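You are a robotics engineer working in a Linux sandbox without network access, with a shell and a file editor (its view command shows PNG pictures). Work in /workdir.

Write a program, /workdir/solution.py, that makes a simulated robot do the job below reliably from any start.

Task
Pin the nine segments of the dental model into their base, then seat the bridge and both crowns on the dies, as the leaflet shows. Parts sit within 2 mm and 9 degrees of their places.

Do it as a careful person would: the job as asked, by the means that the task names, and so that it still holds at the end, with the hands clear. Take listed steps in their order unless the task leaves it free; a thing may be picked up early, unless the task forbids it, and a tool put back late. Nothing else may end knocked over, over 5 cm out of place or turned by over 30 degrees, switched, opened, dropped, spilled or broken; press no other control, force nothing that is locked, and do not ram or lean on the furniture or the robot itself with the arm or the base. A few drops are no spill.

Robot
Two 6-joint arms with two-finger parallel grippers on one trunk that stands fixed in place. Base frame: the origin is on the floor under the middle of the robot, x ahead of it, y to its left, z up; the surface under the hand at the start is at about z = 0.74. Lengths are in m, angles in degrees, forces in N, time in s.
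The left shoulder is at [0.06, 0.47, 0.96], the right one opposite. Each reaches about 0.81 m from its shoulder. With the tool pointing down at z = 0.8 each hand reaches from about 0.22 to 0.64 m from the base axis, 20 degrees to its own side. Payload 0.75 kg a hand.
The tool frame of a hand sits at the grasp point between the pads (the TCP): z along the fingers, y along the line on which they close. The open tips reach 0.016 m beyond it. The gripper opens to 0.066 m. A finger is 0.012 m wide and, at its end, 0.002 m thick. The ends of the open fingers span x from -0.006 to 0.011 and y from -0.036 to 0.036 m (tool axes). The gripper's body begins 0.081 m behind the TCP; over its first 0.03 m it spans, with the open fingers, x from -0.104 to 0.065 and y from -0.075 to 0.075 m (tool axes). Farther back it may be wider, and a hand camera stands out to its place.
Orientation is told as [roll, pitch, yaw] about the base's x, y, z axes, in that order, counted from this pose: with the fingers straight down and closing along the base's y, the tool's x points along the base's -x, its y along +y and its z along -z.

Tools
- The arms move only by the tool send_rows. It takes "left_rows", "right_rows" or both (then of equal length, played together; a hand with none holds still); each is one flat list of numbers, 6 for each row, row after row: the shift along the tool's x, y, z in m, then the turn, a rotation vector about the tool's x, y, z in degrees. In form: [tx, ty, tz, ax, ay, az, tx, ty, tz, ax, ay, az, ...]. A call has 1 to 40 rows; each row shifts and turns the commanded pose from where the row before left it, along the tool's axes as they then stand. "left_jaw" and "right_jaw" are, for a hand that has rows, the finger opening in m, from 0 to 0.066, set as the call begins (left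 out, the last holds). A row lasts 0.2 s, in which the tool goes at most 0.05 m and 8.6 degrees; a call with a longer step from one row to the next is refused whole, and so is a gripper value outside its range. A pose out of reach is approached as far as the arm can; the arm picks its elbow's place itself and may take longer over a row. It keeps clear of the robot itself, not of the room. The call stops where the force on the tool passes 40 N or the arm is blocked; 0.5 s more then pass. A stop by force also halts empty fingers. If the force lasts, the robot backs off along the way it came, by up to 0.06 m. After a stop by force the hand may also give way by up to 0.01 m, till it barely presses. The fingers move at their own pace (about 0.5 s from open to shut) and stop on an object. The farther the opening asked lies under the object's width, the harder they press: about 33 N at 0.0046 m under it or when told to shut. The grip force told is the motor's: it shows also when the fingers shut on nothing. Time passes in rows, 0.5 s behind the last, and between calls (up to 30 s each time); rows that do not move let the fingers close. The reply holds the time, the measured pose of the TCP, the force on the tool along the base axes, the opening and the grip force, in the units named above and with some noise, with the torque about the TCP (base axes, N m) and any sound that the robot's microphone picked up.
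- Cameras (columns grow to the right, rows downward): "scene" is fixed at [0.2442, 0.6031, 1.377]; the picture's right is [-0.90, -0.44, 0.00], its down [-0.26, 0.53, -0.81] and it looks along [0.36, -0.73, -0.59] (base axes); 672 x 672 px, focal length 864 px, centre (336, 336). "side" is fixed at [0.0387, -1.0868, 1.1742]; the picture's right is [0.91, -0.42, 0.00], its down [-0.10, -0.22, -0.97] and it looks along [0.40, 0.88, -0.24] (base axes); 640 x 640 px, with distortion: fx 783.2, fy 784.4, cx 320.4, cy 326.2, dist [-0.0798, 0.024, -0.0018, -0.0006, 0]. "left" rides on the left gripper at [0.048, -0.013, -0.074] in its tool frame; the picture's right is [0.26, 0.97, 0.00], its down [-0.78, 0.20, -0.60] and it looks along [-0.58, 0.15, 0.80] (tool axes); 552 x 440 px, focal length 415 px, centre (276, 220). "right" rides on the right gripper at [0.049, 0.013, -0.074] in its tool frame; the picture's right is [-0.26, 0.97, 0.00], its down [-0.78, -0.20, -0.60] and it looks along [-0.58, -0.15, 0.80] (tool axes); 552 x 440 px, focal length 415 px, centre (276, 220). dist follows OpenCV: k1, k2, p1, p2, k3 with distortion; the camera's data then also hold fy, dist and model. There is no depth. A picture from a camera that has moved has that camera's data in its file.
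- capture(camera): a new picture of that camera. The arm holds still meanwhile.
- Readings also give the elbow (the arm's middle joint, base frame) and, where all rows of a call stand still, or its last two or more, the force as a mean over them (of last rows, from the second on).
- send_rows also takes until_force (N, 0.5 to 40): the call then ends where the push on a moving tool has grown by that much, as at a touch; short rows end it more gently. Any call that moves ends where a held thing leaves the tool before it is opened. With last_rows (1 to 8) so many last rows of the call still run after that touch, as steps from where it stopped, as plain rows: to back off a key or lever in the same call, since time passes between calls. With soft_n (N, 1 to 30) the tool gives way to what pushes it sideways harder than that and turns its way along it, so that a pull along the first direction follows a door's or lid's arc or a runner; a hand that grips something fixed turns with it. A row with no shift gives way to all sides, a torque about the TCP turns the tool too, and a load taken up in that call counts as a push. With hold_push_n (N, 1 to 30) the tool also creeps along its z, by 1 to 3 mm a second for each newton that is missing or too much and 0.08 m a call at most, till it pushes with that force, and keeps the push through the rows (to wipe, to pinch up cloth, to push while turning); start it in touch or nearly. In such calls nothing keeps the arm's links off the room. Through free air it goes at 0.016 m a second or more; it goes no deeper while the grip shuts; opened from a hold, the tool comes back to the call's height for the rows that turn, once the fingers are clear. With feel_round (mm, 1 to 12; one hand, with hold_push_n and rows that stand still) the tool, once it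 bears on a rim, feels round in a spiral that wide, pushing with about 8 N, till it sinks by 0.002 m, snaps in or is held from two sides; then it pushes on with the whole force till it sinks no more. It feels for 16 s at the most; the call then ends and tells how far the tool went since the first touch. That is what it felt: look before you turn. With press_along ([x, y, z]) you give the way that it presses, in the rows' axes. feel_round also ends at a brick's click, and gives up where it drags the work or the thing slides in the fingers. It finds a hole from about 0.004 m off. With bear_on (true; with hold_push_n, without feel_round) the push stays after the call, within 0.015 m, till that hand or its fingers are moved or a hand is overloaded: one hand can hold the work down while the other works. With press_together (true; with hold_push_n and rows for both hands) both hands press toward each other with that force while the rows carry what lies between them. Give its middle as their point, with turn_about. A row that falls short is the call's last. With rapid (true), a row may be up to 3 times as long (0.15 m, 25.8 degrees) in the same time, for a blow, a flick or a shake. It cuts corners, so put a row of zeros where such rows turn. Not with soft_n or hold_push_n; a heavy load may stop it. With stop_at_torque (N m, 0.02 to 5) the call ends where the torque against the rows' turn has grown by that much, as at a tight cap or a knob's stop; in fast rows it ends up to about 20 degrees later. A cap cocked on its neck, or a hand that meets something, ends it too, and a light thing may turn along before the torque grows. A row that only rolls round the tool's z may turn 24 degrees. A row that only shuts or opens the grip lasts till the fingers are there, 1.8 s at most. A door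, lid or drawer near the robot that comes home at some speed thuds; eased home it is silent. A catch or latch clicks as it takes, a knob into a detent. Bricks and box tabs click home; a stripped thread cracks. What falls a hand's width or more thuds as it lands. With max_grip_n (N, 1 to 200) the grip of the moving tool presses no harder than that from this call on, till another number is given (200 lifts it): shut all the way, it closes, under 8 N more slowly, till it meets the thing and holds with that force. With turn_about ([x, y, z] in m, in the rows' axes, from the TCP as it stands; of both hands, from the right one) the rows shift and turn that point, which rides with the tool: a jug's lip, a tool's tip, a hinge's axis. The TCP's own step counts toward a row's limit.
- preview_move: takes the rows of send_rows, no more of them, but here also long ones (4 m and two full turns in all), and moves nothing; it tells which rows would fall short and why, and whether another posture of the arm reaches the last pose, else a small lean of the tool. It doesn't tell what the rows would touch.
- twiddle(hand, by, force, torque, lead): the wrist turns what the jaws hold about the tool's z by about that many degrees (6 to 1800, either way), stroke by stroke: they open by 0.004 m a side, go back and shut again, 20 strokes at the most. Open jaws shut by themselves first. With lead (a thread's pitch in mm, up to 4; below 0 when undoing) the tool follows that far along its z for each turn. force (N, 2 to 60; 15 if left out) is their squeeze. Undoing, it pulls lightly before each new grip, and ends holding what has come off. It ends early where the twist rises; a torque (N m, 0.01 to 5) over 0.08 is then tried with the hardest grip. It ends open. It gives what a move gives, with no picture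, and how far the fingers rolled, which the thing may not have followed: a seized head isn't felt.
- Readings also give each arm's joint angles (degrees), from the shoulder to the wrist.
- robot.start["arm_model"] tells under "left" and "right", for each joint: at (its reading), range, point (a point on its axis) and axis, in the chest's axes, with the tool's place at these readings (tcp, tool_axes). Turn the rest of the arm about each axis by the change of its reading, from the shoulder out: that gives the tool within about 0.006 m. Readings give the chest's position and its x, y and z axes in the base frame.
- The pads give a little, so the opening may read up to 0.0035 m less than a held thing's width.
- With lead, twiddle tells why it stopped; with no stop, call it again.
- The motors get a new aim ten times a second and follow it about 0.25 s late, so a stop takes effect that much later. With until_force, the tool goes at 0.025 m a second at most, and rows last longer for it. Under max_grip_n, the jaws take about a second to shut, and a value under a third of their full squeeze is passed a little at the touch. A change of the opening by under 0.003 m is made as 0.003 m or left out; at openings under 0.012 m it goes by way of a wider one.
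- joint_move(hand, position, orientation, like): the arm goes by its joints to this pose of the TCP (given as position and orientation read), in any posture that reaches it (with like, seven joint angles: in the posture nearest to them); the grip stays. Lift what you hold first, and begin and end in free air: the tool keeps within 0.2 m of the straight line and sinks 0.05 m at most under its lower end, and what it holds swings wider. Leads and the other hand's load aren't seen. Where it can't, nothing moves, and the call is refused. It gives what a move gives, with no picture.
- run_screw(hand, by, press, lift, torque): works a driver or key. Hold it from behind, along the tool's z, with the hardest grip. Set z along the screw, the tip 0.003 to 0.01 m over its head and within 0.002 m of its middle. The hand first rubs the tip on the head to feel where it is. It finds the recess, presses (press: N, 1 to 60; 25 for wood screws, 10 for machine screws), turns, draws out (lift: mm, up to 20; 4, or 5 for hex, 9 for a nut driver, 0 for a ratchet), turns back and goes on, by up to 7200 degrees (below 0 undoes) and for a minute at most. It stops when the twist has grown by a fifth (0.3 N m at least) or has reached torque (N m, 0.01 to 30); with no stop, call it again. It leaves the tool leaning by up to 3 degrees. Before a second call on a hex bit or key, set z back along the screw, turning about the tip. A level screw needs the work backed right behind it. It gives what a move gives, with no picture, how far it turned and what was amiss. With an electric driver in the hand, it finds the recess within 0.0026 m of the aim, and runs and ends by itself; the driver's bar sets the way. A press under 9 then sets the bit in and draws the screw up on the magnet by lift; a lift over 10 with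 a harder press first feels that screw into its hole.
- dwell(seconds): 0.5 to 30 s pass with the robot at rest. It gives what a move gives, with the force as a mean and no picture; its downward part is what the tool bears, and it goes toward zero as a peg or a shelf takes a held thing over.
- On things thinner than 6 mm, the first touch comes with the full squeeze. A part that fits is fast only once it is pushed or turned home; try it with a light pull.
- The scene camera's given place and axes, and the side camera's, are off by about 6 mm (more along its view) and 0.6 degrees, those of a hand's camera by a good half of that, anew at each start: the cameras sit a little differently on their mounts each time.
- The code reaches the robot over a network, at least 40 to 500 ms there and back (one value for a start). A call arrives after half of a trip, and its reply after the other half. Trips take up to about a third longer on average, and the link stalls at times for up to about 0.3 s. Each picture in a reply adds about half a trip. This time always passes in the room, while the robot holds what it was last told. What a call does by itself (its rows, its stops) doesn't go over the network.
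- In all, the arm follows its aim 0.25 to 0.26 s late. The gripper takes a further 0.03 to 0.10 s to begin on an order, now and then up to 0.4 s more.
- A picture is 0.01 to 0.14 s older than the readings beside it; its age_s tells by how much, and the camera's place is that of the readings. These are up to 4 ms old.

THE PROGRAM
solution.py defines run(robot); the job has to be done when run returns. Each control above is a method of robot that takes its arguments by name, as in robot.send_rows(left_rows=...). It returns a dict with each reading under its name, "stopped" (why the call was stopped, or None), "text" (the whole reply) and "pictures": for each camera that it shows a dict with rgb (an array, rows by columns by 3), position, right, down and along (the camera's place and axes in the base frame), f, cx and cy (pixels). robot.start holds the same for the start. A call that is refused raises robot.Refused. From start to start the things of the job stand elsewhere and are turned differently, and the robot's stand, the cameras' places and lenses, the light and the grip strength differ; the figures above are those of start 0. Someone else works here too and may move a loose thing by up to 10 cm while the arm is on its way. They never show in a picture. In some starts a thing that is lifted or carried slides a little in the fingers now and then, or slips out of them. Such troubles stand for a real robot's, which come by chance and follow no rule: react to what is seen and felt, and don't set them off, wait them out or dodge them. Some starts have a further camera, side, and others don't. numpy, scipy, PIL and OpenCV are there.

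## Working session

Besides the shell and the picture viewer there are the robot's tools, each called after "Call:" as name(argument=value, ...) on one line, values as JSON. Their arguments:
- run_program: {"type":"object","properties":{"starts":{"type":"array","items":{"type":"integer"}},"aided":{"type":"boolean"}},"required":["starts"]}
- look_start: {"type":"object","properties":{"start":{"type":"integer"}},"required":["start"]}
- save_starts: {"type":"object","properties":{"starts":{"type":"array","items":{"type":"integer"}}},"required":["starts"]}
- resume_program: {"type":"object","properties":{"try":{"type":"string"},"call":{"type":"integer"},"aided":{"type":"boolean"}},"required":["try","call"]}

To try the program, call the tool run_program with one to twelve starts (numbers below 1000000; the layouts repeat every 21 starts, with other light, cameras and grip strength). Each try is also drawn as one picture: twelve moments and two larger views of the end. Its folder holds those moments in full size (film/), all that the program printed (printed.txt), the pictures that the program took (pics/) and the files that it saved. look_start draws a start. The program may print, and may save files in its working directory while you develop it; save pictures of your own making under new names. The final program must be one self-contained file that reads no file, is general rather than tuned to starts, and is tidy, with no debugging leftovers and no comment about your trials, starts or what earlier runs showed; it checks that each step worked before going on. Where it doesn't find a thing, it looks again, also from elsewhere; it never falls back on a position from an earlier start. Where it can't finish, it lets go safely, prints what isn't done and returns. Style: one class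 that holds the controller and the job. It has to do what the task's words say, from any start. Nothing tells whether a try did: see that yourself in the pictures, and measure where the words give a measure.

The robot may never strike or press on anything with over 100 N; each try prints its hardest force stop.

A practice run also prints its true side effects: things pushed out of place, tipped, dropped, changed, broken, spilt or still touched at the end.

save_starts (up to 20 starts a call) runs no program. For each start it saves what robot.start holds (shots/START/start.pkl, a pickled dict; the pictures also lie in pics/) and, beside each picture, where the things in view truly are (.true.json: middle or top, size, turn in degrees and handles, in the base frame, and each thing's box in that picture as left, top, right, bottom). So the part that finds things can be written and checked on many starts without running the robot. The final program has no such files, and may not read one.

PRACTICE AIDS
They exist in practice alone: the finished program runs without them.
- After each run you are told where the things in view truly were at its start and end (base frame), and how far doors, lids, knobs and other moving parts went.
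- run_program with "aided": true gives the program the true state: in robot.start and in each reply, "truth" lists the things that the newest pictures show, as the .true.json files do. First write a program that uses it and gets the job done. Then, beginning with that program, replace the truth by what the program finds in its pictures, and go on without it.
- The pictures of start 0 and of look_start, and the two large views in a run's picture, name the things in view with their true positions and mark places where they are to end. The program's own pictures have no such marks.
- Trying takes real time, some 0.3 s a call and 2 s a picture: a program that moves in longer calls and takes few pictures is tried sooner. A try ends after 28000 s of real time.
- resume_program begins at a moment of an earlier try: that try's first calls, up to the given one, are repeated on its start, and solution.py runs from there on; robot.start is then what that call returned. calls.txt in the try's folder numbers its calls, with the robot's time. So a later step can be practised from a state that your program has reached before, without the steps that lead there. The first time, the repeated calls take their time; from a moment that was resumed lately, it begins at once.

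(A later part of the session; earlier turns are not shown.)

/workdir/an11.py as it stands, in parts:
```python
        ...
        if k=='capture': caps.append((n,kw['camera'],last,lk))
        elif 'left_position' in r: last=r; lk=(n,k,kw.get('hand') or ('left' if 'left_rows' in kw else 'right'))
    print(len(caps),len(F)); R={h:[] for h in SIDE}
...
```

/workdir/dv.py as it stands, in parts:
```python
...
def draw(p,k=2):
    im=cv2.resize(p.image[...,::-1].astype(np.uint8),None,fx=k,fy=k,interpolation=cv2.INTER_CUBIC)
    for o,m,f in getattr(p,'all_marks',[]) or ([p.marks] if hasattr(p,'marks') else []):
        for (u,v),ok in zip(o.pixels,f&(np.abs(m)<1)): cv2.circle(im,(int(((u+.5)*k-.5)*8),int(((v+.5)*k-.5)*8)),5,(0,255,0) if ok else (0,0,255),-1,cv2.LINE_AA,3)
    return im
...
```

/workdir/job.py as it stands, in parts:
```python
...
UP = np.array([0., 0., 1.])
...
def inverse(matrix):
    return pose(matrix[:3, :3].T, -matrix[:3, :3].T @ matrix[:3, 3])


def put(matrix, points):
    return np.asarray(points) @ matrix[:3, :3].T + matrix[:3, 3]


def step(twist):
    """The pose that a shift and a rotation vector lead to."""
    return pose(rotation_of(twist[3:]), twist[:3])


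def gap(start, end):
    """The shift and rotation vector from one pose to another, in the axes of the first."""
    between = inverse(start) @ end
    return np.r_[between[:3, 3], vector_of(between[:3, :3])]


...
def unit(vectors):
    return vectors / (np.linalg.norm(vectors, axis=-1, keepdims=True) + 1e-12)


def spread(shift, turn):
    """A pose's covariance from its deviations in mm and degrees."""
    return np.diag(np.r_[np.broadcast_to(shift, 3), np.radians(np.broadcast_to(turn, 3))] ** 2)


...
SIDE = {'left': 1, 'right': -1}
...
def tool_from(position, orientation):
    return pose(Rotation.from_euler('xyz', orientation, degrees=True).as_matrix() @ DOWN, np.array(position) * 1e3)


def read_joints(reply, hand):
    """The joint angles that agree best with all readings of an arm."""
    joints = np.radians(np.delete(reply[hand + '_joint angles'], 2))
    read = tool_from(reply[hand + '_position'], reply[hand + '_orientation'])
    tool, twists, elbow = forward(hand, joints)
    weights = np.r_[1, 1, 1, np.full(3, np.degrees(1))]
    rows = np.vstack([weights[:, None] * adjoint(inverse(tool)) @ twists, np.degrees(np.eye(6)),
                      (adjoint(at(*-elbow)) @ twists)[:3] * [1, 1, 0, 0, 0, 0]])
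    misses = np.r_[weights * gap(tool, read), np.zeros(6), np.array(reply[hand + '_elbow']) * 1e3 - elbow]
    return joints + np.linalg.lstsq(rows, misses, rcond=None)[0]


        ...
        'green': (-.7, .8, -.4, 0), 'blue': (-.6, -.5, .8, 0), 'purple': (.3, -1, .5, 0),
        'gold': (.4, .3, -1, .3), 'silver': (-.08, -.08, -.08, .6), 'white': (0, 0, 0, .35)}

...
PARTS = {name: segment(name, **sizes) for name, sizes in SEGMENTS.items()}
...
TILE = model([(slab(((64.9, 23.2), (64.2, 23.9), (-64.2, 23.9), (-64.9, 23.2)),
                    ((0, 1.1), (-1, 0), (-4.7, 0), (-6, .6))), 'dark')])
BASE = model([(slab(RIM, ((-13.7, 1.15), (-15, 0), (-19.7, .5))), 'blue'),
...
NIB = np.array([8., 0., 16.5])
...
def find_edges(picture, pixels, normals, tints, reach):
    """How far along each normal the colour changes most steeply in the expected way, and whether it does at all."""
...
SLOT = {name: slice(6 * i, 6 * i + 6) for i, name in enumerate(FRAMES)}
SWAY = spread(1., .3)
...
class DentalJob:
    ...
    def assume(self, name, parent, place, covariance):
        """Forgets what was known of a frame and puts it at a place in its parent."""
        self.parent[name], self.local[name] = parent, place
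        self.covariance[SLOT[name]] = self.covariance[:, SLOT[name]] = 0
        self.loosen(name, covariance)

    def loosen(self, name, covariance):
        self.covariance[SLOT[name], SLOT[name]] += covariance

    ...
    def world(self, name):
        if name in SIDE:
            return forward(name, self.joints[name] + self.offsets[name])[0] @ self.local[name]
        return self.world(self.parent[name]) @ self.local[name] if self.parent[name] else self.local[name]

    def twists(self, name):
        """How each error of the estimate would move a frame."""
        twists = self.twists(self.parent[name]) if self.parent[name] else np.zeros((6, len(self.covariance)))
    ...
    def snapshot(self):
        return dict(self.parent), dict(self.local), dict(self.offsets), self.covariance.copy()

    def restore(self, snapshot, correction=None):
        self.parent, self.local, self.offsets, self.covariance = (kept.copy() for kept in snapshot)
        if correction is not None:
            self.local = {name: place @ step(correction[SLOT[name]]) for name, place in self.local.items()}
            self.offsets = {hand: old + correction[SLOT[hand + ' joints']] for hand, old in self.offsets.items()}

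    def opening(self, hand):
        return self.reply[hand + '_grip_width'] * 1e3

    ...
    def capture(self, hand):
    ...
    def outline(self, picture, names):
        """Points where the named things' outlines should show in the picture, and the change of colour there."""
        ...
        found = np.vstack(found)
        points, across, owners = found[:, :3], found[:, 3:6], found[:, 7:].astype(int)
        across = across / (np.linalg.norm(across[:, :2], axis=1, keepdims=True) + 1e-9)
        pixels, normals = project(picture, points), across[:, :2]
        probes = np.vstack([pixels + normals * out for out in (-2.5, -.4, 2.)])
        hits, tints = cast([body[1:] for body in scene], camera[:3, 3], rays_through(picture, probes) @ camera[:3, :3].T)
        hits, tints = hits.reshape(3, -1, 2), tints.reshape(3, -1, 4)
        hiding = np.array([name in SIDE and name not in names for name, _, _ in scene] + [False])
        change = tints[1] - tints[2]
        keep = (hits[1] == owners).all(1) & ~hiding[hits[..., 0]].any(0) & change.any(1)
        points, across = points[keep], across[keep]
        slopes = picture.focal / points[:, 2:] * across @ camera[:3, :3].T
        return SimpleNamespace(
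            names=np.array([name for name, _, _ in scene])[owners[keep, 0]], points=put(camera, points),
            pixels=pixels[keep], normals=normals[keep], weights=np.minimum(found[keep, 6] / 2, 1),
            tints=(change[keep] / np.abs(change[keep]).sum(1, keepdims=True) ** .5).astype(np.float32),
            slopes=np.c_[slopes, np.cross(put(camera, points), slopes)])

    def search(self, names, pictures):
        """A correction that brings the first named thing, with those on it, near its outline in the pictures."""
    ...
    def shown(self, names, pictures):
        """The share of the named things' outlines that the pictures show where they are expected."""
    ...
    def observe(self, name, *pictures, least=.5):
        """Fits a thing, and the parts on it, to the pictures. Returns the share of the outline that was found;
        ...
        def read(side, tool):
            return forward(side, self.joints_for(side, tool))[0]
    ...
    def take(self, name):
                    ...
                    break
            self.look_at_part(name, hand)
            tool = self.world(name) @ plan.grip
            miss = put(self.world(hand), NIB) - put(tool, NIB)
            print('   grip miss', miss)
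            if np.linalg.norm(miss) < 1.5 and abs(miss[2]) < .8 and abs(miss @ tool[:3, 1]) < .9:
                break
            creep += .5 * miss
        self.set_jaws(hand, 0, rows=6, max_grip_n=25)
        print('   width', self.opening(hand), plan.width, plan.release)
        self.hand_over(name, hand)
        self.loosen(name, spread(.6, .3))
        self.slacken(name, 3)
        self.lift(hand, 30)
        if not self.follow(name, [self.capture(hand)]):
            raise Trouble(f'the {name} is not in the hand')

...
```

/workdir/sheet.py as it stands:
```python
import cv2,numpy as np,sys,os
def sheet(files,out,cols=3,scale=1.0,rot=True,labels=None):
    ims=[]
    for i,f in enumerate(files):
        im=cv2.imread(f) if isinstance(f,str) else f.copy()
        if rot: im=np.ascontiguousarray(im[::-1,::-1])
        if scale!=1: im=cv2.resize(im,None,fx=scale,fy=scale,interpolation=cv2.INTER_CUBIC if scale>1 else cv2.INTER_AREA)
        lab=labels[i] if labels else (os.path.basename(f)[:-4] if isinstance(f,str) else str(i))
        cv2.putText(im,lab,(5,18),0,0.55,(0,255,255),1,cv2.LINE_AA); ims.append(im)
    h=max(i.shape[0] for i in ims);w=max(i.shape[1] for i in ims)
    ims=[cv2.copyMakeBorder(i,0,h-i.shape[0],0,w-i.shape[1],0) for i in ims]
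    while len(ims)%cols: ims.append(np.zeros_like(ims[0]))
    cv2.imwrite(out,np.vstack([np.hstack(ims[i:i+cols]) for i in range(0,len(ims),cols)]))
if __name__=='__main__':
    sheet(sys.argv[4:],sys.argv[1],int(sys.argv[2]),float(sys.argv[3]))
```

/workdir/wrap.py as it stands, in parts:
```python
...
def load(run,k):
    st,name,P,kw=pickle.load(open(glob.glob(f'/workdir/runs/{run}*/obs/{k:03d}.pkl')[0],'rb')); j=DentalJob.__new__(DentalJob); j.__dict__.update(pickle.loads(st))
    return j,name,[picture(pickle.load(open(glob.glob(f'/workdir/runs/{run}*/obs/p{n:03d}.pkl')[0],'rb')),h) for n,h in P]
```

```bash
cd /workdir
python3 - <<'E'
import pickle,numpy as np,glob
from dv import *
np.set_printoptions(precision=1,suppress=True)
for f in sorted(glob.glob('runs/030*/calls.pkl')):
    L=pickle.load(open(f,'rb')); last=None; i=0; names=list(PARTS)
    for n,k,kw,r in L:
        if 'max_grip_n' in kw:
            h='left' if 'left_rows' in kw else 'right'
            A=tool_from(last[h+'_position'],last[h+'_orientation']); B=tool_from(r[h+'_position'],r[h+'_orientation'])
            d=put(B,NIB)-put(A,NIB); fw=unit(A[:3,2]*[1,1,0]); sd=np.cross(UP,fw)
            if 'die' in names[i]: print(f[9:16],names[i][:6],'tilt %.0f'%np.degrees(np.arccos(-A[2,2])),'fw/side/up',np.array([d@fw,d@sd,d[2]]),'w %.1f'%(r[h+'_grip_width']*1e3),'F',np.array(r[h+'_mean force']),'dt %.1f'%(r['t']-last['t']))
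            i+=1
        if 'left_position' in r: last=r
E
```

```text
start10 purple tilt 26 fw/side/up [-0.3  0.2  0.3] w 2.4 F [-6.2 -5.   1.3] dt 2.4
start10 blue d tilt 36 fw/side/up [ 0.4 -0.4  0.2] w 5.2 F [-4.2 -0.5  1.4] dt 2.4
start10 red di tilt 43 fw/side/up [-0.8  0.2  0.1] w 5.0 F [-8.   3.7  2.1] dt 2.3
start10 green  tilt 38 fw/side/up [ 0.4 -1.2  0.8] w 5.0 F [-1.1  2.4  1.7] dt 2.3
start13 purple tilt 31 fw/side/up [ 0.3 -0.1 -0.2] w 2.2 F [0.5 0.6 2.3] dt 3.0
start13 blue d tilt 39 fw/side/up [ 0.3  0.3 -0.3] w 5.2 F [0.6 0.3 2.5] dt 2.8
start13 red di tilt 47 fw/side/up [ 0.1  0.5 -0.1] w 8.5 F [-6.2  1.2  1.8] dt 2.8
start13 green  tilt 33 fw/side/up [-0.2 -0.7  0.5] w 5.2 F [-5.2  7.3  1.8] dt 2.8
start3/ purple tilt 29 fw/side/up [-0.4  0.3 -0.7] w 2.4 F [0.3 0.5 2.1] dt 3.3
start3/ blue d tilt 38 fw/side/up [-0.3  0.7 -0.9] w 5.4 F [0.1 0.2 1.8] dt 3.0
start3/ red di tilt 46 fw/side/up [ 1.2 -0.9 -2.3] w 8.5 F [-2.5  0.7  1.6] dt 3.4
start3/ green  tilt 33 fw/side/up [ 0.2 -0.3  0.3] w 5.4 F [-2.2  4.7  1.4] dt 3.0
start4/ purple tilt 31 fw/side/up [0.2 0.9 0.5] w 2.6 F [-2.6 -4.   1.5] dt 2.3
start4/ blue d tilt 33 fw/side/up [ 0.   0.  -0.3] w 4.9 F [1.6 0.5 3.4] dt 2.3
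start4/ red di tilt 45 fw/side/up [0.5 0.5 0.6] w 5.4 F [-4.9  1.1  1.9] dt 2.2
start4/ green  tilt 40 fw/side/up [ 0.1 -0.8  0.9] w 5.4 F [-4.6  7.3  1.8] dt 2.2
start6/ purple tilt 29 fw/side/up [-0.5 -0.4 -0.4] w 2.6 F [-0.  -1.1  2.7] dt 2.5
start6/ blue d tilt 39 fw/side/up [ 0.  -0.  -0.5] w 5.2 F [1.3 0.2 2.9] dt 2.4
start6/ red di tilt 43 fw/side/up [-3.5  0.1 -0.5] w 0.0 F [ 1.5 -0.3  1.4] dt 2.5
start8/ purple tilt 33 fw/side/up [0.3 0.3 0. ] w 2.6 F [-3.6 -3.9  2.9] dt 2.8
start8/ blue d tilt 33 fw/side/up [-0.1 -0.3  0.1] w 5.2 F [-5.1 -2.   1.4] dt 2.8
start8/ red di tilt 47 fw/side/up [-0.2  0.9 -0.2] w 5.2 F [-4.9  1.4  2. ] dt 2.7
start8/ green  tilt 40 fw/side/up [-0.2 -1.2 -0.1] w 5.2 F [-2.4  3.4  1.1] dt 3.0
```

```bash
cd /workdir && cat > solution.py <<'E'
import numpy as np, cv2
def run(robot):
    def jaw(w,n=3,**kw):
        r=robot.send_rows(left_rows=[0.]*(6*n),left_jaw=w,**kw)
        print(w,r['left_position'],r['left_orientation'],r['left_grip_width'],r['left_grasp_force'],r.get('heard'),[ (t['name'],np.round(np.array(t.get('middle',t.get('centre',[0,0,0])))*1e3,1)) for t in r.get('truth',[]) if 'red' in t['name']])
        p=robot.capture(camera='left')['pictures']['left']; cv2.imwrite('j%02d.png'%jaw.k,p['rgb'][...,::-1]); jaw.k+=1
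    jaw.k=0
    jaw(.016); jaw(.012)
    jaw(0.,6,max_grip_n=6)
    jaw(0.,6,max_grip_n=12)
    jaw(0.,6,max_grip_n=25)
    jaw(0.,6,max_grip_n=200)
E
```

```text
(no output)
```

Call:
resume_program(try="030_start6", call=567, aided=true)

```text
start 6: the program ran to its end; ended at 562 s after 12 calls; force stops 0; side effects: dm red is still touched; picture: runs/031_start6/film.png
truly, at the start (base frame, m): front teeth segment middle [0.405, 0.154, 0.768], turned -79.0 degrees; canine segment middle [0.411, 0.108, 0.768], turned -79.0 degrees; premolar segment middle [0.397, -0.096, 0.768], turned -71.0 degrees; blue die middle [0.432, -0.2, 0.767], turned -71.0 degrees; green die middle [0.418, 0.074, 0.767], turned -79.0 degrees; purple die middle [0.408, -0.13, 0.767], turned -71.0 degrees; bare ridge segment middle [0.443, -0.232, 0.763], turned -71.0 degrees; red die middle [0.393, 0.201, 0.767], turned -79.0 degrees; back molar segment middle [0.42, -0.164, 0.767], turned -71.0 degrees; gold crown middle [0.564, -0.168, 0.75], turned -115.0 degrees; white crown middle [0.525, -0.249, 0.75], turned -115.0 degrees; silver bridge middle [0.545, -0.209, 0.75], turned -25.0 degrees; die stand middle [0.42, -0.164, 0.751], turned -71.0 degrees; die stand middle [0.406, 0.138, 0.751], turned -79.0 degrees; mixing tile middle [0.544, -0.209, 0.743], turned -115.0 degrees
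truly, at the end (base frame, m): front teeth segment middle [0.517, -0.034, 0.79], turned -75.0 degrees; canine segment middle [0.523, -0.015, 0.79], turned -143.0 degrees; premolar segment middle [0.533, -0.009, 0.79], turned -157.0 degrees; blue die middle [0.546, -0.004, 0.789], turned -168.0 degrees; green die middle [0.418, 0.074, 0.767], turned -79.0 degrees; purple die middle [0.53, -0.05, 0.789], turned -27.0 degrees; bare ridge segment middle [0.537, -0.053, 0.785], turned -20.0 degrees; red die middle [0.392, 0.201, 0.768], turned -83.0 degrees; back molar segment middle [0.419, -0.165, 0.767], turned -70.0 degrees; gold crown middle [0.564, -0.168, 0.75], turned -115.0 degrees; white crown middle [0.525, -0.249, 0.75], turned -115.0 degrees; silver bridge middle [0.545, -0.209, 0.75], turned -25.0 degrees; die stand middle [0.405, 0.137, 0.751], turned -79.0 degrees; die stand middle [0.419, -0.164, 0.751], turned -70.0 degrees; leaflet middle [0.784, 0.003, 0.873], turned -83.0 degrees; mixing tile middle [0.544, -0.209, 0.743], turned -115.0 degrees
0.016 [0.3858, 0.2062, 0.7881] [-5.2, -43.0, -111.0] 0.0161 0.1 None [('red die', array([393., 201., 767.]))]
0.012 [0.3851, 0.2065, 0.7878] [-5.5, -43.0, -111.0] 0.012 0.0 None [('red die', array([392., 201., 767.]))]
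0.0 [0.3857, 0.2062, 0.7879] [-5.2, -43.2, -111.1] 0.0088 14.0 None [('red die', array([392., 201., 768.]))]
0.0 [0.3857, 0.2063, 0.7878] [-5.2, -43.2, -111.1] 0.0088 14.0 None [('red die', array([392., 201., 768.]))]
0.0 [0.3856, 0.2065, 0.7877] [-5.2, -43.2, -111.1] 0.0088 13.9 None [('red die', array([392., 201., 768.]))]
0.0 [0.3856, 0.2065, 0.7876] [-5.2, -43.2, -111.1] 0.0088 13.8 None [('red die', array([392., 201., 768.]))]
```

```bash
cd /workdir && ls runs/031_start6 && python3 - <<'E'
import cv2,pickle
from sheet import sheet
ims=[pickle.load(open('runs/030_start6/obs/p567.pkl','rb'))['rgb'][...,::-1]]+[cv2.imread('runs/031_start6/j%02d.png'%k) for k in (0,1,2)]
sheet([cv2.resize(im[250:410,190:350],None,fx=4,fy=4,interpolation=cv2.INTER_CUBIC) for im in ims],'tmp/a.png',2,1,labels=['22','16','12','shut'])
E
```

```text
calls.txt
film
film.png
j00.png
j01.png
j02.png
j03.png
j04.png
j05.png
pics
printed.txt
solution.py
```

View /workdir/tmp/a.png

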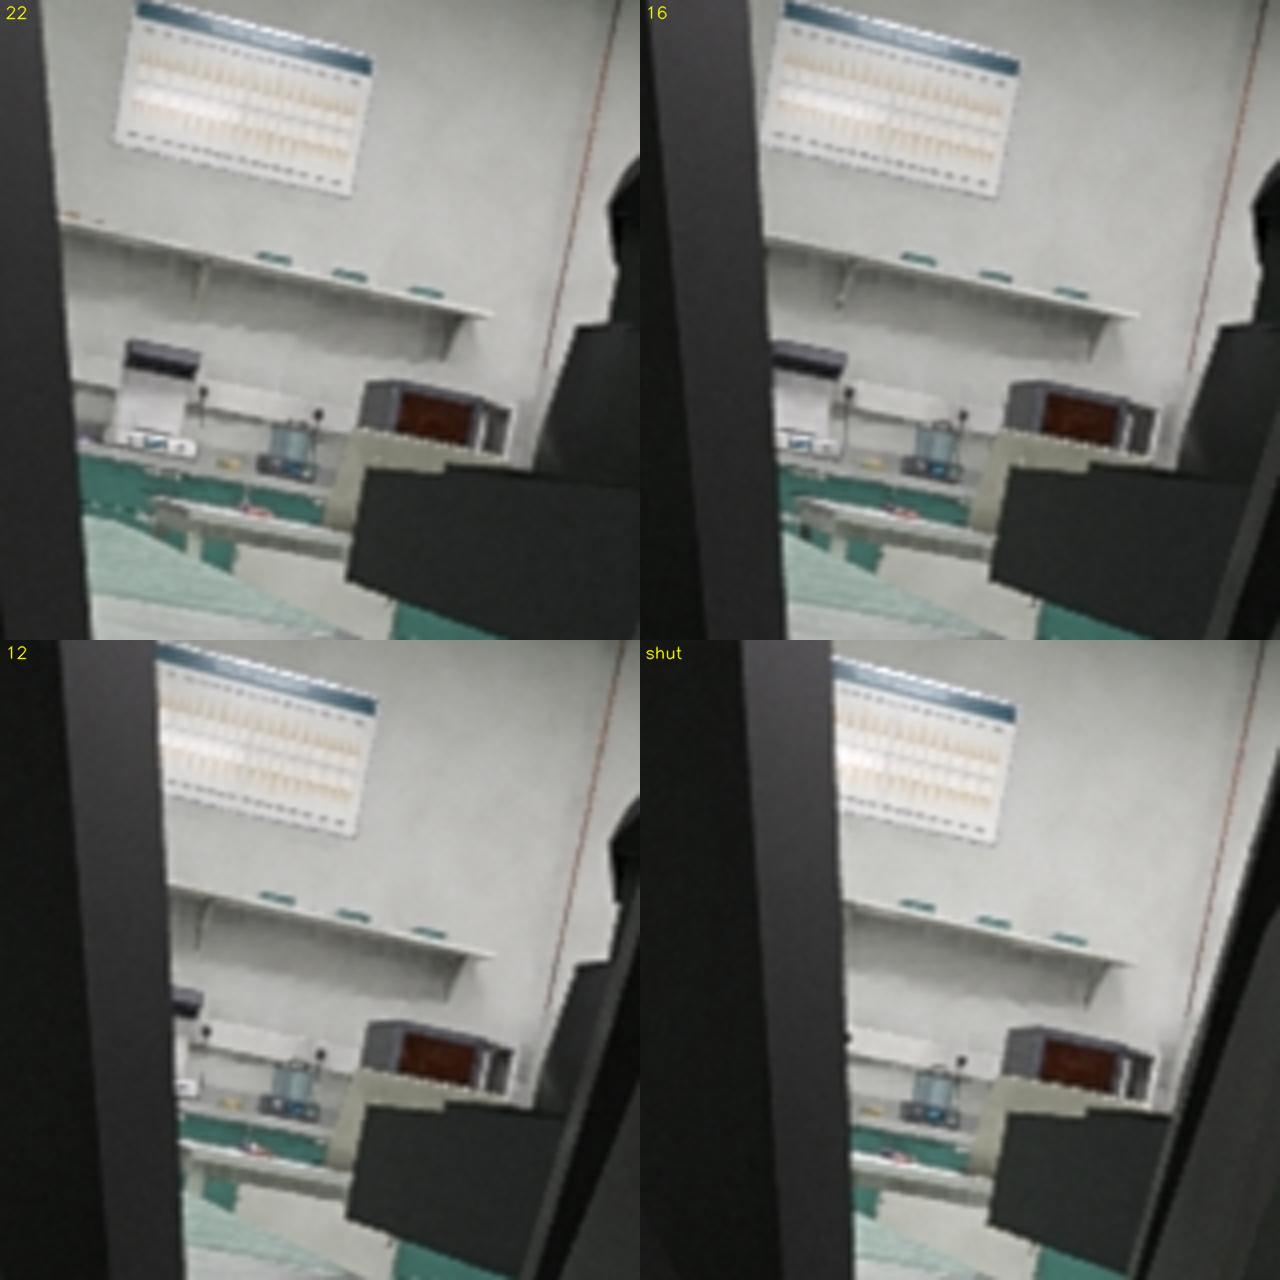

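```bash
cd /workdir && python3 - <<'E'
import cv2,pickle
from sheet import sheet
ims=[pickle.load(open('runs/030_start6/obs/p567.pkl','rb'))['rgb'][...,::-1]]+[cv2.imread('runs/031_start6/j%02d.png'%k) for k in (0,1,2)]
sheet([cv2.resize(im[60:190,210:360],None,fx=3,fy=3,interpolation=cv2.INTER_CUBIC) for im in ims],'tmp/a.png',2,1,labels=['22','16','12','shut'])
E
```

```text
(no output)
```

View /workdir/tmp/a.png

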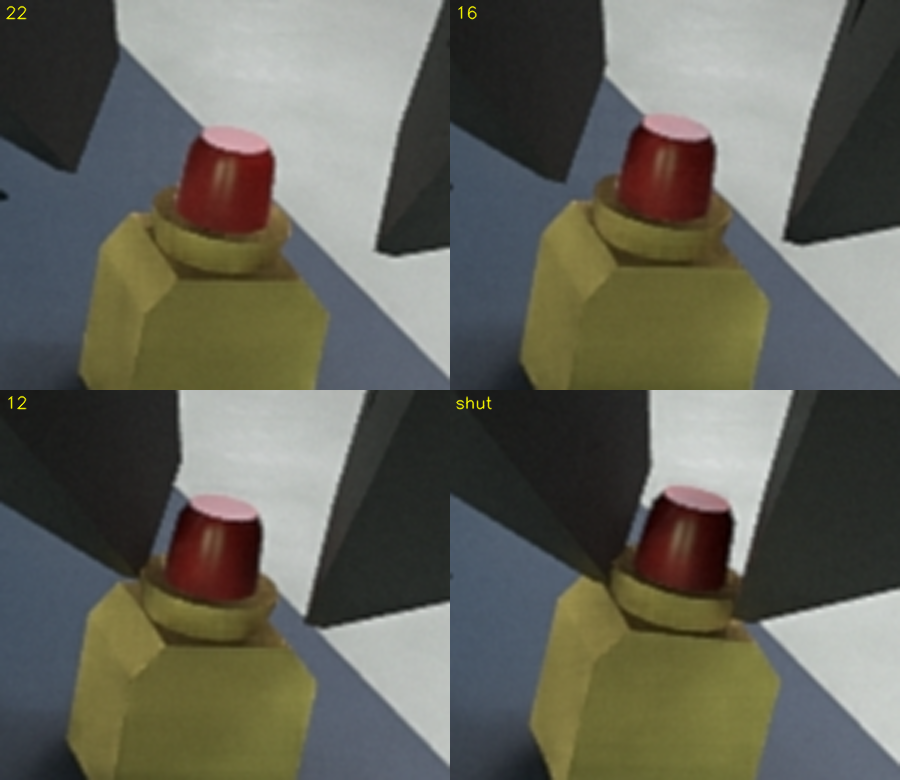

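```bash
cd /workdir && cat > solution.py <<'E'
import numpy as np, cv2
def run(robot):
    r=robot.send_rows(left_rows=[0.]*36,left_jaw=0.,max_grip_n=25)
    print(r['left_position'],r['left_grip_width'],r['left_grasp_force'],r.get('heard'))
E
```

```text
(no output)
```

Call:
resume_program(try="030_start6", call=566)

```text
start 6: the program ran to its end; ended at 553 s after 1 calls; force stops 0; side effects: dm red is still touched; picture: runs/032_start6/film.png
truly, at the start (base frame, m): front teeth segment middle [0.405, 0.154, 0.768], turned -79.0 degrees; canine segment middle [0.411, 0.108, 0.768], turned -79.0 degrees; premolar segment middle [0.397, -0.096, 0.768], turned -71.0 degrees; blue die middle [0.432, -0.2, 0.767], turned -71.0 degrees; green die middle [0.418, 0.074, 0.767], turned -79.0 degrees; purple die middle [0.408, -0.13, 0.767], turned -71.0 degrees; bare ridge segment middle [0.443, -0.232, 0.763], turned -71.0 degrees; red die middle [0.393, 0.201, 0.767], turned -79.0 degrees; back molar segment middle [0.42, -0.164, 0.767], turned -71.0 degrees; gold crown middle [0.564, -0.168, 0.75], turned -115.0 degrees; white crown middle [0.525, -0.249, 0.75], turned -115.0 degrees; silver bridge middle [0.545, -0.209, 0.75], turned -25.0 degrees; die stand middle [0.42, -0.164, 0.751], turned -71.0 degrees; die stand middle [0.406, 0.138, 0.751], turned -79.0 degrees; mixing tile middle [0.544, -0.209, 0.743], turned -115.0 degrees
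truly, at the end (base frame, m): front teeth segment middle [0.517, -0.034, 0.79], turned -75.0 degrees; canine segment middle [0.523, -0.015, 0.79], turned -143.0 degrees; premolar segment middle [0.533, -0.009, 0.79], turned -157.0 degrees; blue die middle [0.546, -0.004, 0.789], turned -168.0 degrees; green die middle [0.418, 0.074, 0.767], turned -79.0 degrees; purple die middle [0.53, -0.05, 0.789], turned -27.0 degrees; bare ridge segment middle [0.537, -0.053, 0.785], turned -20.0 degrees; red die middle [0.392, 0.201, 0.767], turned -78.0 degrees; back molar segment middle [0.419, -0.165, 0.767], turned -70.0 degrees; gold crown middle [0.564, -0.168, 0.75], turned -115.0 degrees; white crown middle [0.525, -0.249, 0.75], turned -115.0 degrees; silver bridge middle [0.545, -0.209, 0.75], turned -25.0 degrees; die stand middle [0.405, 0.137, 0.751], turned -79.0 degrees; die stand middle [0.419, -0.164, 0.751], turned -70.0 degrees; leaflet middle [0.784, 0.003, 0.873], turned -83.0 degrees; mixing tile middle [0.544, -0.209, 0.743], turned -115.0 degrees
[0.3865, 0.206, 0.7888] 0.007 22.9 None
```

Call:
resume_program(try="030_start6", call=567)

```text
start 6: the program ran to its end; ended at 553 s after 1 calls; force stops 0; side effects: dm red is still touched; picture: runs/033_start6/film.png
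truly, at the start (base frame, m): front teeth segment middle [0.405, 0.154, 0.768], turned -79.0 degrees; canine segment middle [0.411, 0.108, 0.768], turned -79.0 degrees; premolar segment middle [0.397, -0.096, 0.768], turned -71.0 degrees; blue die middle [0.432, -0.2, 0.767], turned -71.0 degrees; green die middle [0.418, 0.074, 0.767], turned -79.0 degrees; purple die middle [0.408, -0.13, 0.767], turned -71.0 degrees; bare ridge segment middle [0.443, -0.232, 0.763], turned -71.0 degrees; red die middle [0.393, 0.201, 0.767], turned -79.0 degrees; back molar segment middle [0.42, -0.164, 0.767], turned -71.0 degrees; gold crown middle [0.564, -0.168, 0.75], turned -115.0 degrees; white crown middle [0.525, -0.249, 0.75], turned -115.0 degrees; silver bridge middle [0.545, -0.209, 0.75], turned -25.0 degrees; die stand middle [0.42, -0.164, 0.751], turned -71.0 degrees; die stand middle [0.406, 0.138, 0.751], turned -79.0 degrees; mixing tile middle [0.544, -0.209, 0.743], turned -115.0 degrees
truly, at the end (base frame, m): front teeth segment middle [0.517, -0.034, 0.79], turned -75.0 degrees; canine segment middle [0.523, -0.015, 0.79], turned -143.0 degrees; premolar segment middle [0.533, -0.009, 0.79], turned -157.0 degrees; blue die middle [0.546, -0.004, 0.789], turned -168.0 degrees; green die middle [0.418, 0.074, 0.767], turned -79.0 degrees; purple die middle [0.53, -0.05, 0.789], turned -27.0 degrees; bare ridge segment middle [0.537, -0.053, 0.785], turned -20.0 degrees; red die middle [0.392, 0.199, 0.768], turned -79.0 degrees; back molar segment middle [0.419, -0.165, 0.767], turned -70.0 degrees; gold crown middle [0.564, -0.168, 0.75], turned -115.0 degrees; white crown middle [0.525, -0.249, 0.75], turned -115.0 degrees; silver bridge middle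 [0.545, -0.209, 0.75], turned -25.0 degrees; die stand middle [0.405, 0.137, 0.751], turned -79.0 degrees; die stand middle [0.419, -0.164, 0.751], turned -70.0 degrees; leaflet middle [0.784, 0.003, 0.873], turned -83.0 degrees; mixing tile middle [0.544, -0.209, 0.743], turned -115.0 degrees
[0.3884, 0.2083, 0.7889] 0.0 18.4 None
```

```bash
cd /workdir
head -5 runs/030_start8/calls.txt | cut -c1-200; grep -hi "refus" runs/030*/calls.txt | cut -c1-250 | head; grep -c -i refus runs/030*/calls.txt; python3 - <<'E'
import pickle,glob,collections,re
C=collections.Counter()
for f in sorted(glob.glob('/workdir/runs/030*/calls.pkl')):
    L=pickle.load(open(f,'rb')); ns=[n for n,*_ in L]
    print(f[-22:-10],'missing',[n for n in range(1,ns[-1]) if n not in ns][:20])
    for n,k,kw,r in L:
        for l in r['text'].split('\n'):
            if not re.match(r'(t:|left_|right_|chest|left joints|right joints|truth)',l): C[k,re.sub(r'[-0-9.]+','#',l)[:150]]+=1
for k,v in C.most_common(12): print(v,k)
E
cat dv.py
```

```text
1 1.1 s joint_move
2 2.5 s send_rows
3 2.7 s capture
4 4.2 s joint_move
5 5.6 s send_rows
runs/030_start10/calls.txt:0
runs/030_start12/calls.txt:0
runs/030_start13/calls.txt:0
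runs/030_start15/calls.txt:0
runs/030_start3/calls.txt:0
runs/030_start4/calls.txt:0
runs/030_start6/calls.txt:0
runs/030_start8/calls.txt:0
/030_start10 missing []
/030_start12 missing []
/030_start13 missing []
/030_start15 missing []
s/030_start3 missing []
s/030_start4 missing []
s/030_start6 missing []
s/030_start8 missing []
1230 ('capture', 'taken')
1 ('send_rows', 'right hand out of reach, approached as far as the arm can: row # (row #: joint # at its end (# is at the shoulder); short by # m and # degrees)')
1 ('send_rows', 'heard: crash')
import pickle,json,glob,time,sys,os
from job import *
np.set_printoptions(precision=2,suppress=True,linewidth=200)
def truth(L): return {(('left stand' if t['centre'][1]>0 else 'right stand') if t['name']=='die stand' else 'tile' if t['name']=='mixing tile' else t['name']):t for t in L}
def things(n):
    t={}
    for f in glob.glob(f'/workdir/shots/{n}/pics/*.true.json'): t.update(truth(json.load(open(f))['things']))
    return t
def offline(n=0): return DentalJob(SimpleNamespace(start=pickle.load(open(f'/workdir/shots/{n}/start.pkl','rb'))))
def furnish(j,t):
    j.assume('base',None,at(540,-30,783.7),spread(1,1))
    for k in ('left stand','right stand','tile'): j.assume(k,None,at(t[k]['centre'][0]*1e3,t[k]['centre'][1]*1e3,SUPPORTS[k].top,t[k]['yaw']),spread(1,1))
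    for k,p in PARTS.items(): j.assume(k,p.support,p.slot,spread(.2,.5))
def angles(T):
    z=T[:3,2]; return round(np.degrees(np.arctan2(z[1],z[0]))),round(np.degrees(np.arccos(-z[2])))
def show(T): return np.r_[T[:3,3],Rotation.from_matrix(T[:3,:3]).as_euler('xyz',degrees=True)]
def draw(p,k=2):
    im=cv2.resize(p.image[...,::-1].astype(np.uint8),None,fx=k,fy=k,interpolation=cv2.INTER_CUBIC)
    for o,m,f in getattr(p,'all_marks',[]) or ([p.marks] if hasattr(p,'marks') else []):
        for (u,v),ok in zip(o.pixels,f&(np.abs(m)<1)): cv2.circle(im,(int(((u+.5)*k-.5)*8),int(((v+.5)*k-.5)*8)),5,(0,255,0) if ok else (0,0,255),-1,cv2.LINE_AA,3)
    return im
def picture(shot,hand): return SimpleNamespace(hand=hand,camera=hand+' camera',image=shot['rgb'].astype(np.float32),focal=shot['f'],centre=np.array([shot['cx'],shot['cy']])-.5,size=np.array(shot['rgb'].shape[1::-1]))
```

```bash
cd /workdir && python3 - <<'E'
import re
s=open('job.py').read()
s=s.replace("""        'gold': (.4, .3, -1, .3), 'silver': (-.08, -.08, -.08, .6), 'white': (0, 0, 0, .35)}""","""        'gold': (.4, .3, -1, .3), 'silver': (-.08, -.08, -.08, .6), 'white': (0, 0, 0, .35),
        'glazed': (-.12, -.12, -.12, .7)}""")
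s=s.replace("((0, 1.1), (-1, 0), (-4.7, 0), (-6, .6))), 'dark')])","((0, 1.1), (-1, 0), (-4.7, 0), (-6, .6))), 'glazed')])")
s=s.replace("""        change = tints[1] - tints[2]
        keep = (hits[1] == owners).all(1) & ~hiding[hits[..., 0]].any(0) & change.any(1)
""","""        change = np.c_[(tints[1] - tints[2])[:, :3], tints[1:, :, 3].max(0)]
        keep = (hits[1] == owners).all(1) & ~hiding[hits[..., 0]].any(0) & (tints[1] != tints[2]).any(1)
""")
open('job.py','w').write(s)
E
cat > rp.py <<'E'
"""rp.py run k0 k1: replays a chain of observes with the present code"""
from dv import *
from wrap import load
from sheet import sheet
def follow_state(j,o):
    j.reply=o.reply
    for hand in SIDE:
        travel=np.abs(o.joints[hand]-j.joints[hand]); j.joints[hand]=o.joints[hand]; keep=np.exp(-max(travel.sum()-.006,0)/3)
        j.local[hand]=step(keep*gap(np.eye(4),j.local[hand])); j.covariance[SLOT[hand]]*=keep; j.covariance[:,SLOT[hand]]*=keep; j.loosen(hand,(1-keep**2)*SWAY+spread(.08,.05))
def marks(j,p,names):
    o=j.outline(p,names); p.all_marks=[(o,*find_edges(p,o.pixels,o.normals,o.tints,2))]; return draw(p)
def chain(run,k0,k1,part=None):
    j=None; ims=[]
    for k in range(k0,k1+1):
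        o,name,P=load(run,k)
        if j is None: j=o
        else: follow_state(j,o)
        cam=P[0].camera; A=inverse(j.world(cam))@j.world(name); r=j.observe(name,*P,least=.1); e=gap(A,inverse(j.world(cam))@j.world(name))
        print(run,k,name,'%.2f'%r,e[:3].round(1),'part %.2f'%j.shown([part],P) if part else '','nib',put(inverse(j.world(part))@j.world(P[0].hand),NIB).round(1) if part else '')
        ims.append(marks(j,P[0],[name]+[q for q in PARTS if j.parent.get(q)==name]))
    return ims
if __name__=='__main__':
    ims=chain(sys.argv[1],int(sys.argv[2]),int(sys.argv[3]),[n for n in PARTS if n.startswith(sys.argv[4])][0] if len(sys.argv)>4 else None); sheet(ims,'tmp/a.png',3,.5)
E
python3 rp.py 030_start3 235 238 gold; python3 rp.py 030_start4 323 324 white;  python3 rp.py 030_start10 296 301 gold
```

```text
030_start3 235 tile 0.99 [-0.3  0.  -0.6] part 0.95 nib [58.8 12.3 92.7]
030_start3 236 tile 0.90 [-0.4 -0.1 -0.7] part 0.97 nib [ 0.6  1.6 18.4]
030_start3 237 tile 0.82 [-0.2  0.   0.1] part 0.84 nib [0.5 0.9 5.1]
030_start3 238 tile 0.85 [-0.1  0.   0.1] part 0.86 nib [-1.2  0.6  2.5]
030_start4 323 tile 0.90 [ 0.1 -0.9 -1.7] part 1.00 nib [65.2  0.  88.7]
030_start4 324 tile 0.81 [-0.6 -0.1 -0.7] part 0.61 nib [ 1.9 -0.1 19.7]
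030_start10 296 tile 0.86 [ 0.1 -0.3 -0.3] part 0.87 nib [ 63.7 -11.1  66.7]
030_start10 297 tile 0.84 [-0.2 -0.  -0.5] part 0.87 nib [ 2.3  1.4 16.9]
030_start10 298 tile 0.92 [ 0.3 -0.2 -0. ] part 0.87 nib [2.  0.3 3.4]
030_start10 299 tile 0.92 [ 0.2  0.4 -0.2] part 0.90 nib [-0.1 -0.4  1.5]
030_start10 300 tile 0.17 [0.1 0.2 0.1] part 0.20 nib [-1.5  0.3  1.6]
030_start10 301 tile 0.00 [0. 0. 0.] part 0.10 nib [-1.   4.4  1.8]
```

View /workdir/tmp/a.png

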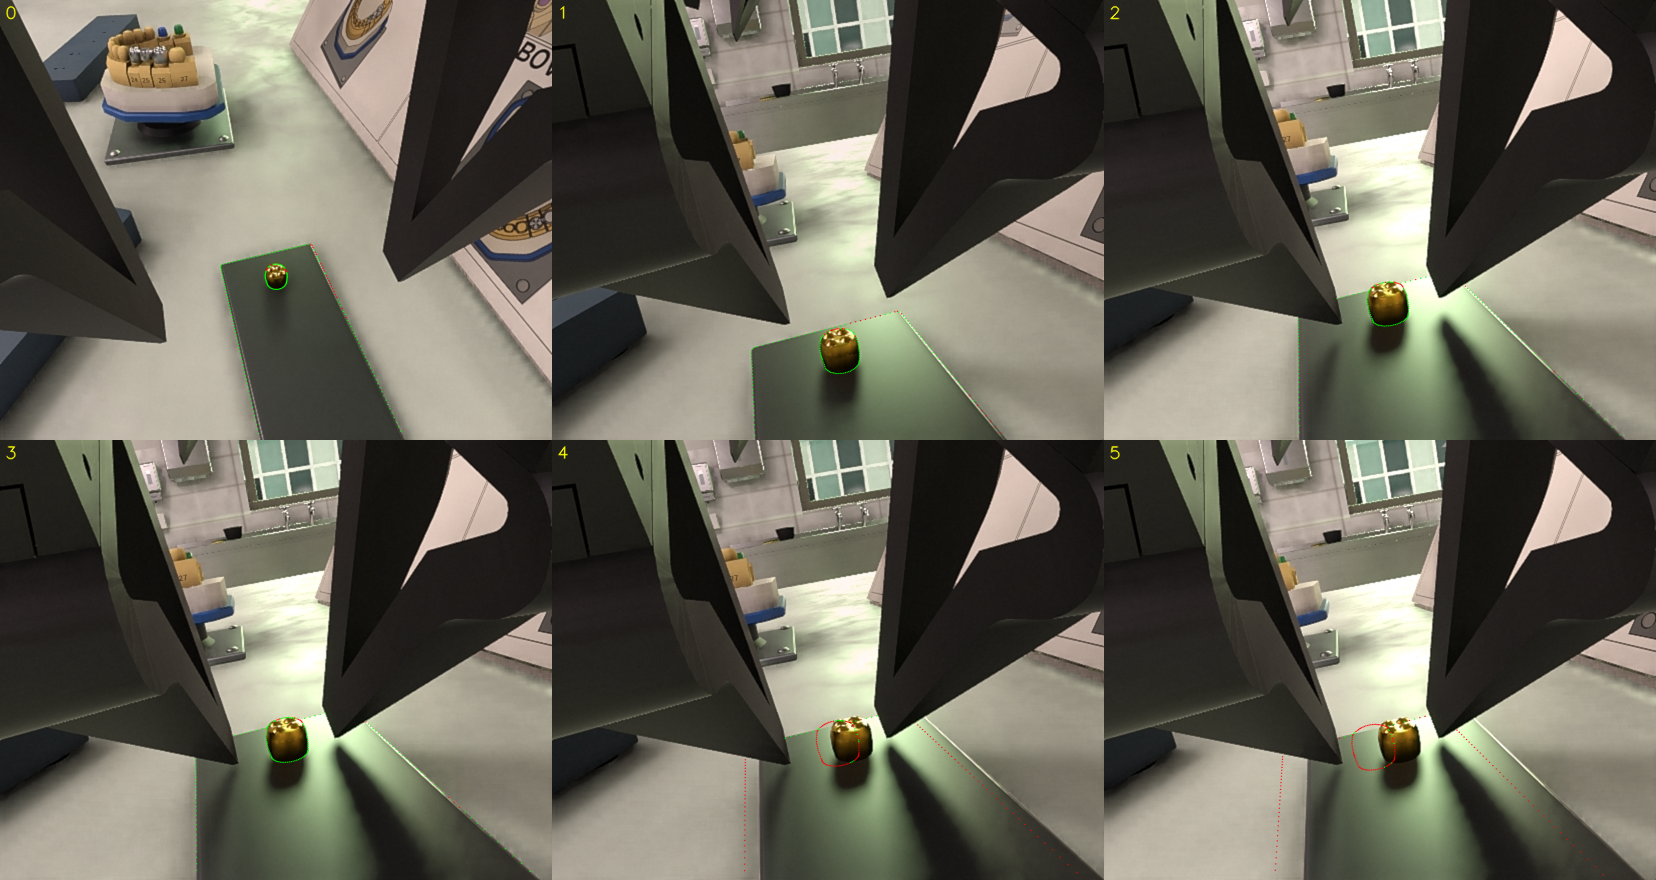

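```bash
cd /workdir && python3 - <<'E'
s=open('job.py').read()
s=s.replace("""        if name in SIDE:
            correction, reaches = np.zeros(len(self.covariance)), (24, 16, 12, 8, 5, 3, 2, 2)
        else:
            correction, reaches = self.search(names, pictures), (4, 3, 2, 2, 2)
        for reach in reaches:
""","""        correction = self.search(names, pictures)
        for reach in (4, 3, 2, 2, 2):
""")
open('job.py','w').write(s)
E
python3 - <<'E'
from dv import *
from wrap import load
for d in sorted(glob.glob('runs/0[23]*')):
    run=os.path.basename(d)
    if not os.path.exists(d+'/obs/001.pkl'): continue
    o=[]
    for k in (1,2):
        try: j,name,P=load(run,k)
        except Exception as e: continue
        if name not in SIDE: continue
        t=time.time(); r=j.observe(name,*P,least=.1); o.append('%s %.2f %s %.1fs'%(name[0],r,gap(j.mount[name],j.local[name+' camera'])[:3].round(1),time.time()-t))
    if o: print(run,*o)
E
```

```text
Traceback (most recent call last):
  File "<stdin>", line 11, in <module>
AttributeError: 'DentalJob' object has no attribute 'mount'
```

```bash
cd /workdir && cat > tfing.py <<'E'
from dv import *
from wrap import load
for d in sorted(glob.glob('runs/0[23]*')):
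    run=os.path.basename(d)
    if not os.path.exists(d+'/obs/001.pkl'): continue
    o=[]
    for k in (1,2):
        try: j,name,P=load(run,k)
        except Exception as e: continue
        if name not in SIDE: continue
        A=j.local[name+' camera']; t=time.time(); r=j.observe(name,*P,least=.1); o.append('%s %.2f %s %.1fs'%(name[0],r,gap(A,j.local[name+' camera'])[:3].round(1),time.time()-t))
    if o: print(run,*o)
E
python3 tfing.py; grep -h "^  o[12] " runs/030*/full.txt | cut -c1-30 | tr '\n' ';'
```

```text
020_start5 l 0.94 [ 0.2 -2.4  0.7] 0.3s r 0.75 [2.4 2.2 1.3] 0.2s
021_start5 l 0.97 [ 0.3 -2.4  0.6] 0.2s r 0.92 [ 4.   3.3 -2.4] 0.2s
022_start2 l 0.95 [ 1.2 -4.   3.7] 0.2s r 0.98 [-3.   2.7  2.9] 0.2s
022_start5 l 0.96 [ 0.3 -2.4  0.6] 0.3s r 0.92 [ 3.9  3.2 -2.4] 0.3s
022_start7 l 1.00 [-3.7 -2.9  2.9] 0.3s r 0.97 [ 2.9 -0.1  4.8] 0.3s
023_start2 l 0.95 [ 1.2 -4.   3.7] 0.3s r 0.97 [-3.   2.7  2.9] 0.3s
023_start5 l 0.97 [ 0.3 -2.4  0.6] 0.3s r 0.92 [ 3.9  3.2 -2.4] 0.3s
023_start7 l 1.00 [-3.7 -2.9  2.9] 0.3s r 0.98 [ 2.9 -0.   4.8] 0.3s
024_start2 l 0.95 [ 1.2 -4.   3.7] 0.3s r 0.98 [-3.   2.7  2.9] 0.3s
024_start5 l 0.96 [ 0.3 -2.4  0.6] 0.3s r 0.92 [ 3.9  3.2 -2.4] 0.3s
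024_start7 l 1.00 [-3.7 -2.9  2.9] 0.3s r 0.97 [ 2.9 -0.1  4.8] 0.2s
025_start2 l 0.95 [ 1.2 -4.   3.7] 0.2s r 0.98 [-3.   2.7  2.9] 0.2s
025_start5 l 0.96 [ 0.3 -2.4  0.6] 0.3s r 0.92 [ 3.9  3.3 -2.4] 0.2s
025_start7 l 1.00 [-3.7 -2.9  2.9] 0.3s r 0.96 [ 2.9 -0.   4.8] 0.2s
030_start10 l 0.93 [-1.  -1.8 -2.7] 0.2s r 0.94 [ 1.6  2.1 -7.5] 0.2s
030_start12 l 0.93 [-0.8  3.3  6.6] 0.2s
030_start13 l 0.96 [-0.3  0.9  6.9] 0.2s r 0.99 [2.3 0.3 1.4] 0.3s
030_start15 l 1.00 [-0.8 -0.1  5.8] 0.2s r 1.00 [ 2.9 -0.8  1.5] 0.2s
030_start3 l 0.93 [-1.1 -3.3 -5.3] 0.2s r 1.00 [ 0.7 -2.5 -4.6] 0.3s
030_start4 l 0.95 [ 0.9  0.3 -0.1] 0.3s r 0.88 [-0.4  0.2  0.7] 0.3s
030_start6 l 0.99 [-1.  -0.1 10.2] 0.2s r 0.94 [4.2 0.9 0.4] 0.2s
030_start8 l 0.80 [ 0.2 -1.9  1.1] 0.3s r 0.95 [-0.1  0.4 -2. ] 0.3s
  o1 c3l left 0.93/263 [-2.4  ;  o2 c6r right 0.94/261 [-2.5 ;  o1 c3l left FAIL 0.28/265 [0;  o1 c3l left 0.96/266 [ 4.6 -;  o2 c6r right 0.99/264 [ 1.5 ;  o1 c3l left 1.00/265 [ 4.  -;  o2 c6r right 1.00/264 [ 1.1 ;  o1 c3l left 0.93/262 [-5.8  ;  o2 c6r right 0.85/263 [-4.4 ;  o1 c3l left 0.95/265 [ 0.1 -;  o2 c6r right 0.88/265 [ 0.2 ;  o1 c3l left 0.99/266 [ 6.1 -;  o2 c6r right 0.94/263 [ 2.3 ;  o1 c3l left 0.91/263 [-1.2  ;  o2 c6r right 0.95/264 [-1.1 ;
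```

```bash
cd /workdir && python3 - <<'E'
from dv import *
from wrap import load
for run,k in (('030_start8',1),('030_start4',2),('030_start10',2),('030_start6',1)):
    j,name,P=load(run,k); j.assume(name+' camera',name,j.local[name+' camera'],spread((3,3,5),.2)); S=j.snapshot(); A=j.local[name+' camera']
    for i in range(4):
        j.restore(S); r=j.observe(name,*P,least=.1); r2=r
        print(run,'%.2f'%r,gap(A,j.local[name+' camera'])[:3].round(1),end=' | ')
    print()
E
```

```text
030_start8 0.91 [-2.  -0.9 -2.7] | 030_start8 0.91 [-2.  -0.9 -2.7] | 030_start8 0.91 [-2.  -0.9 -2.7] | 030_start8 0.91 [-2.  -0.9 -2.7] | 
030_start4 0.88 [-0.4  0.2  0.7] | 030_start4 0.88 [-0.4  0.2  0.7] | 030_start4 0.87 [-0.4  0.2  0.7] | 030_start4 0.88 [-0.4  0.2  0.7] | 
030_start10 0.94 [ 1.6  2.2 -7.7] | 030_start10 0.94 [ 1.6  2.2 -7.7] | 030_start10 0.94 [ 1.6  2.2 -7.7] | 030_start10 0.94 [ 1.6  2.2 -7.7] | 
030_start6 0.99 [-1.  -0.1 10.3] | 030_start6 0.99 [-1.  -0.1 10.3] | 030_start6 0.99 [-1.  -0.1 10.3] | 030_start6 0.99 [-1.  -0.1 10.3] | 
```

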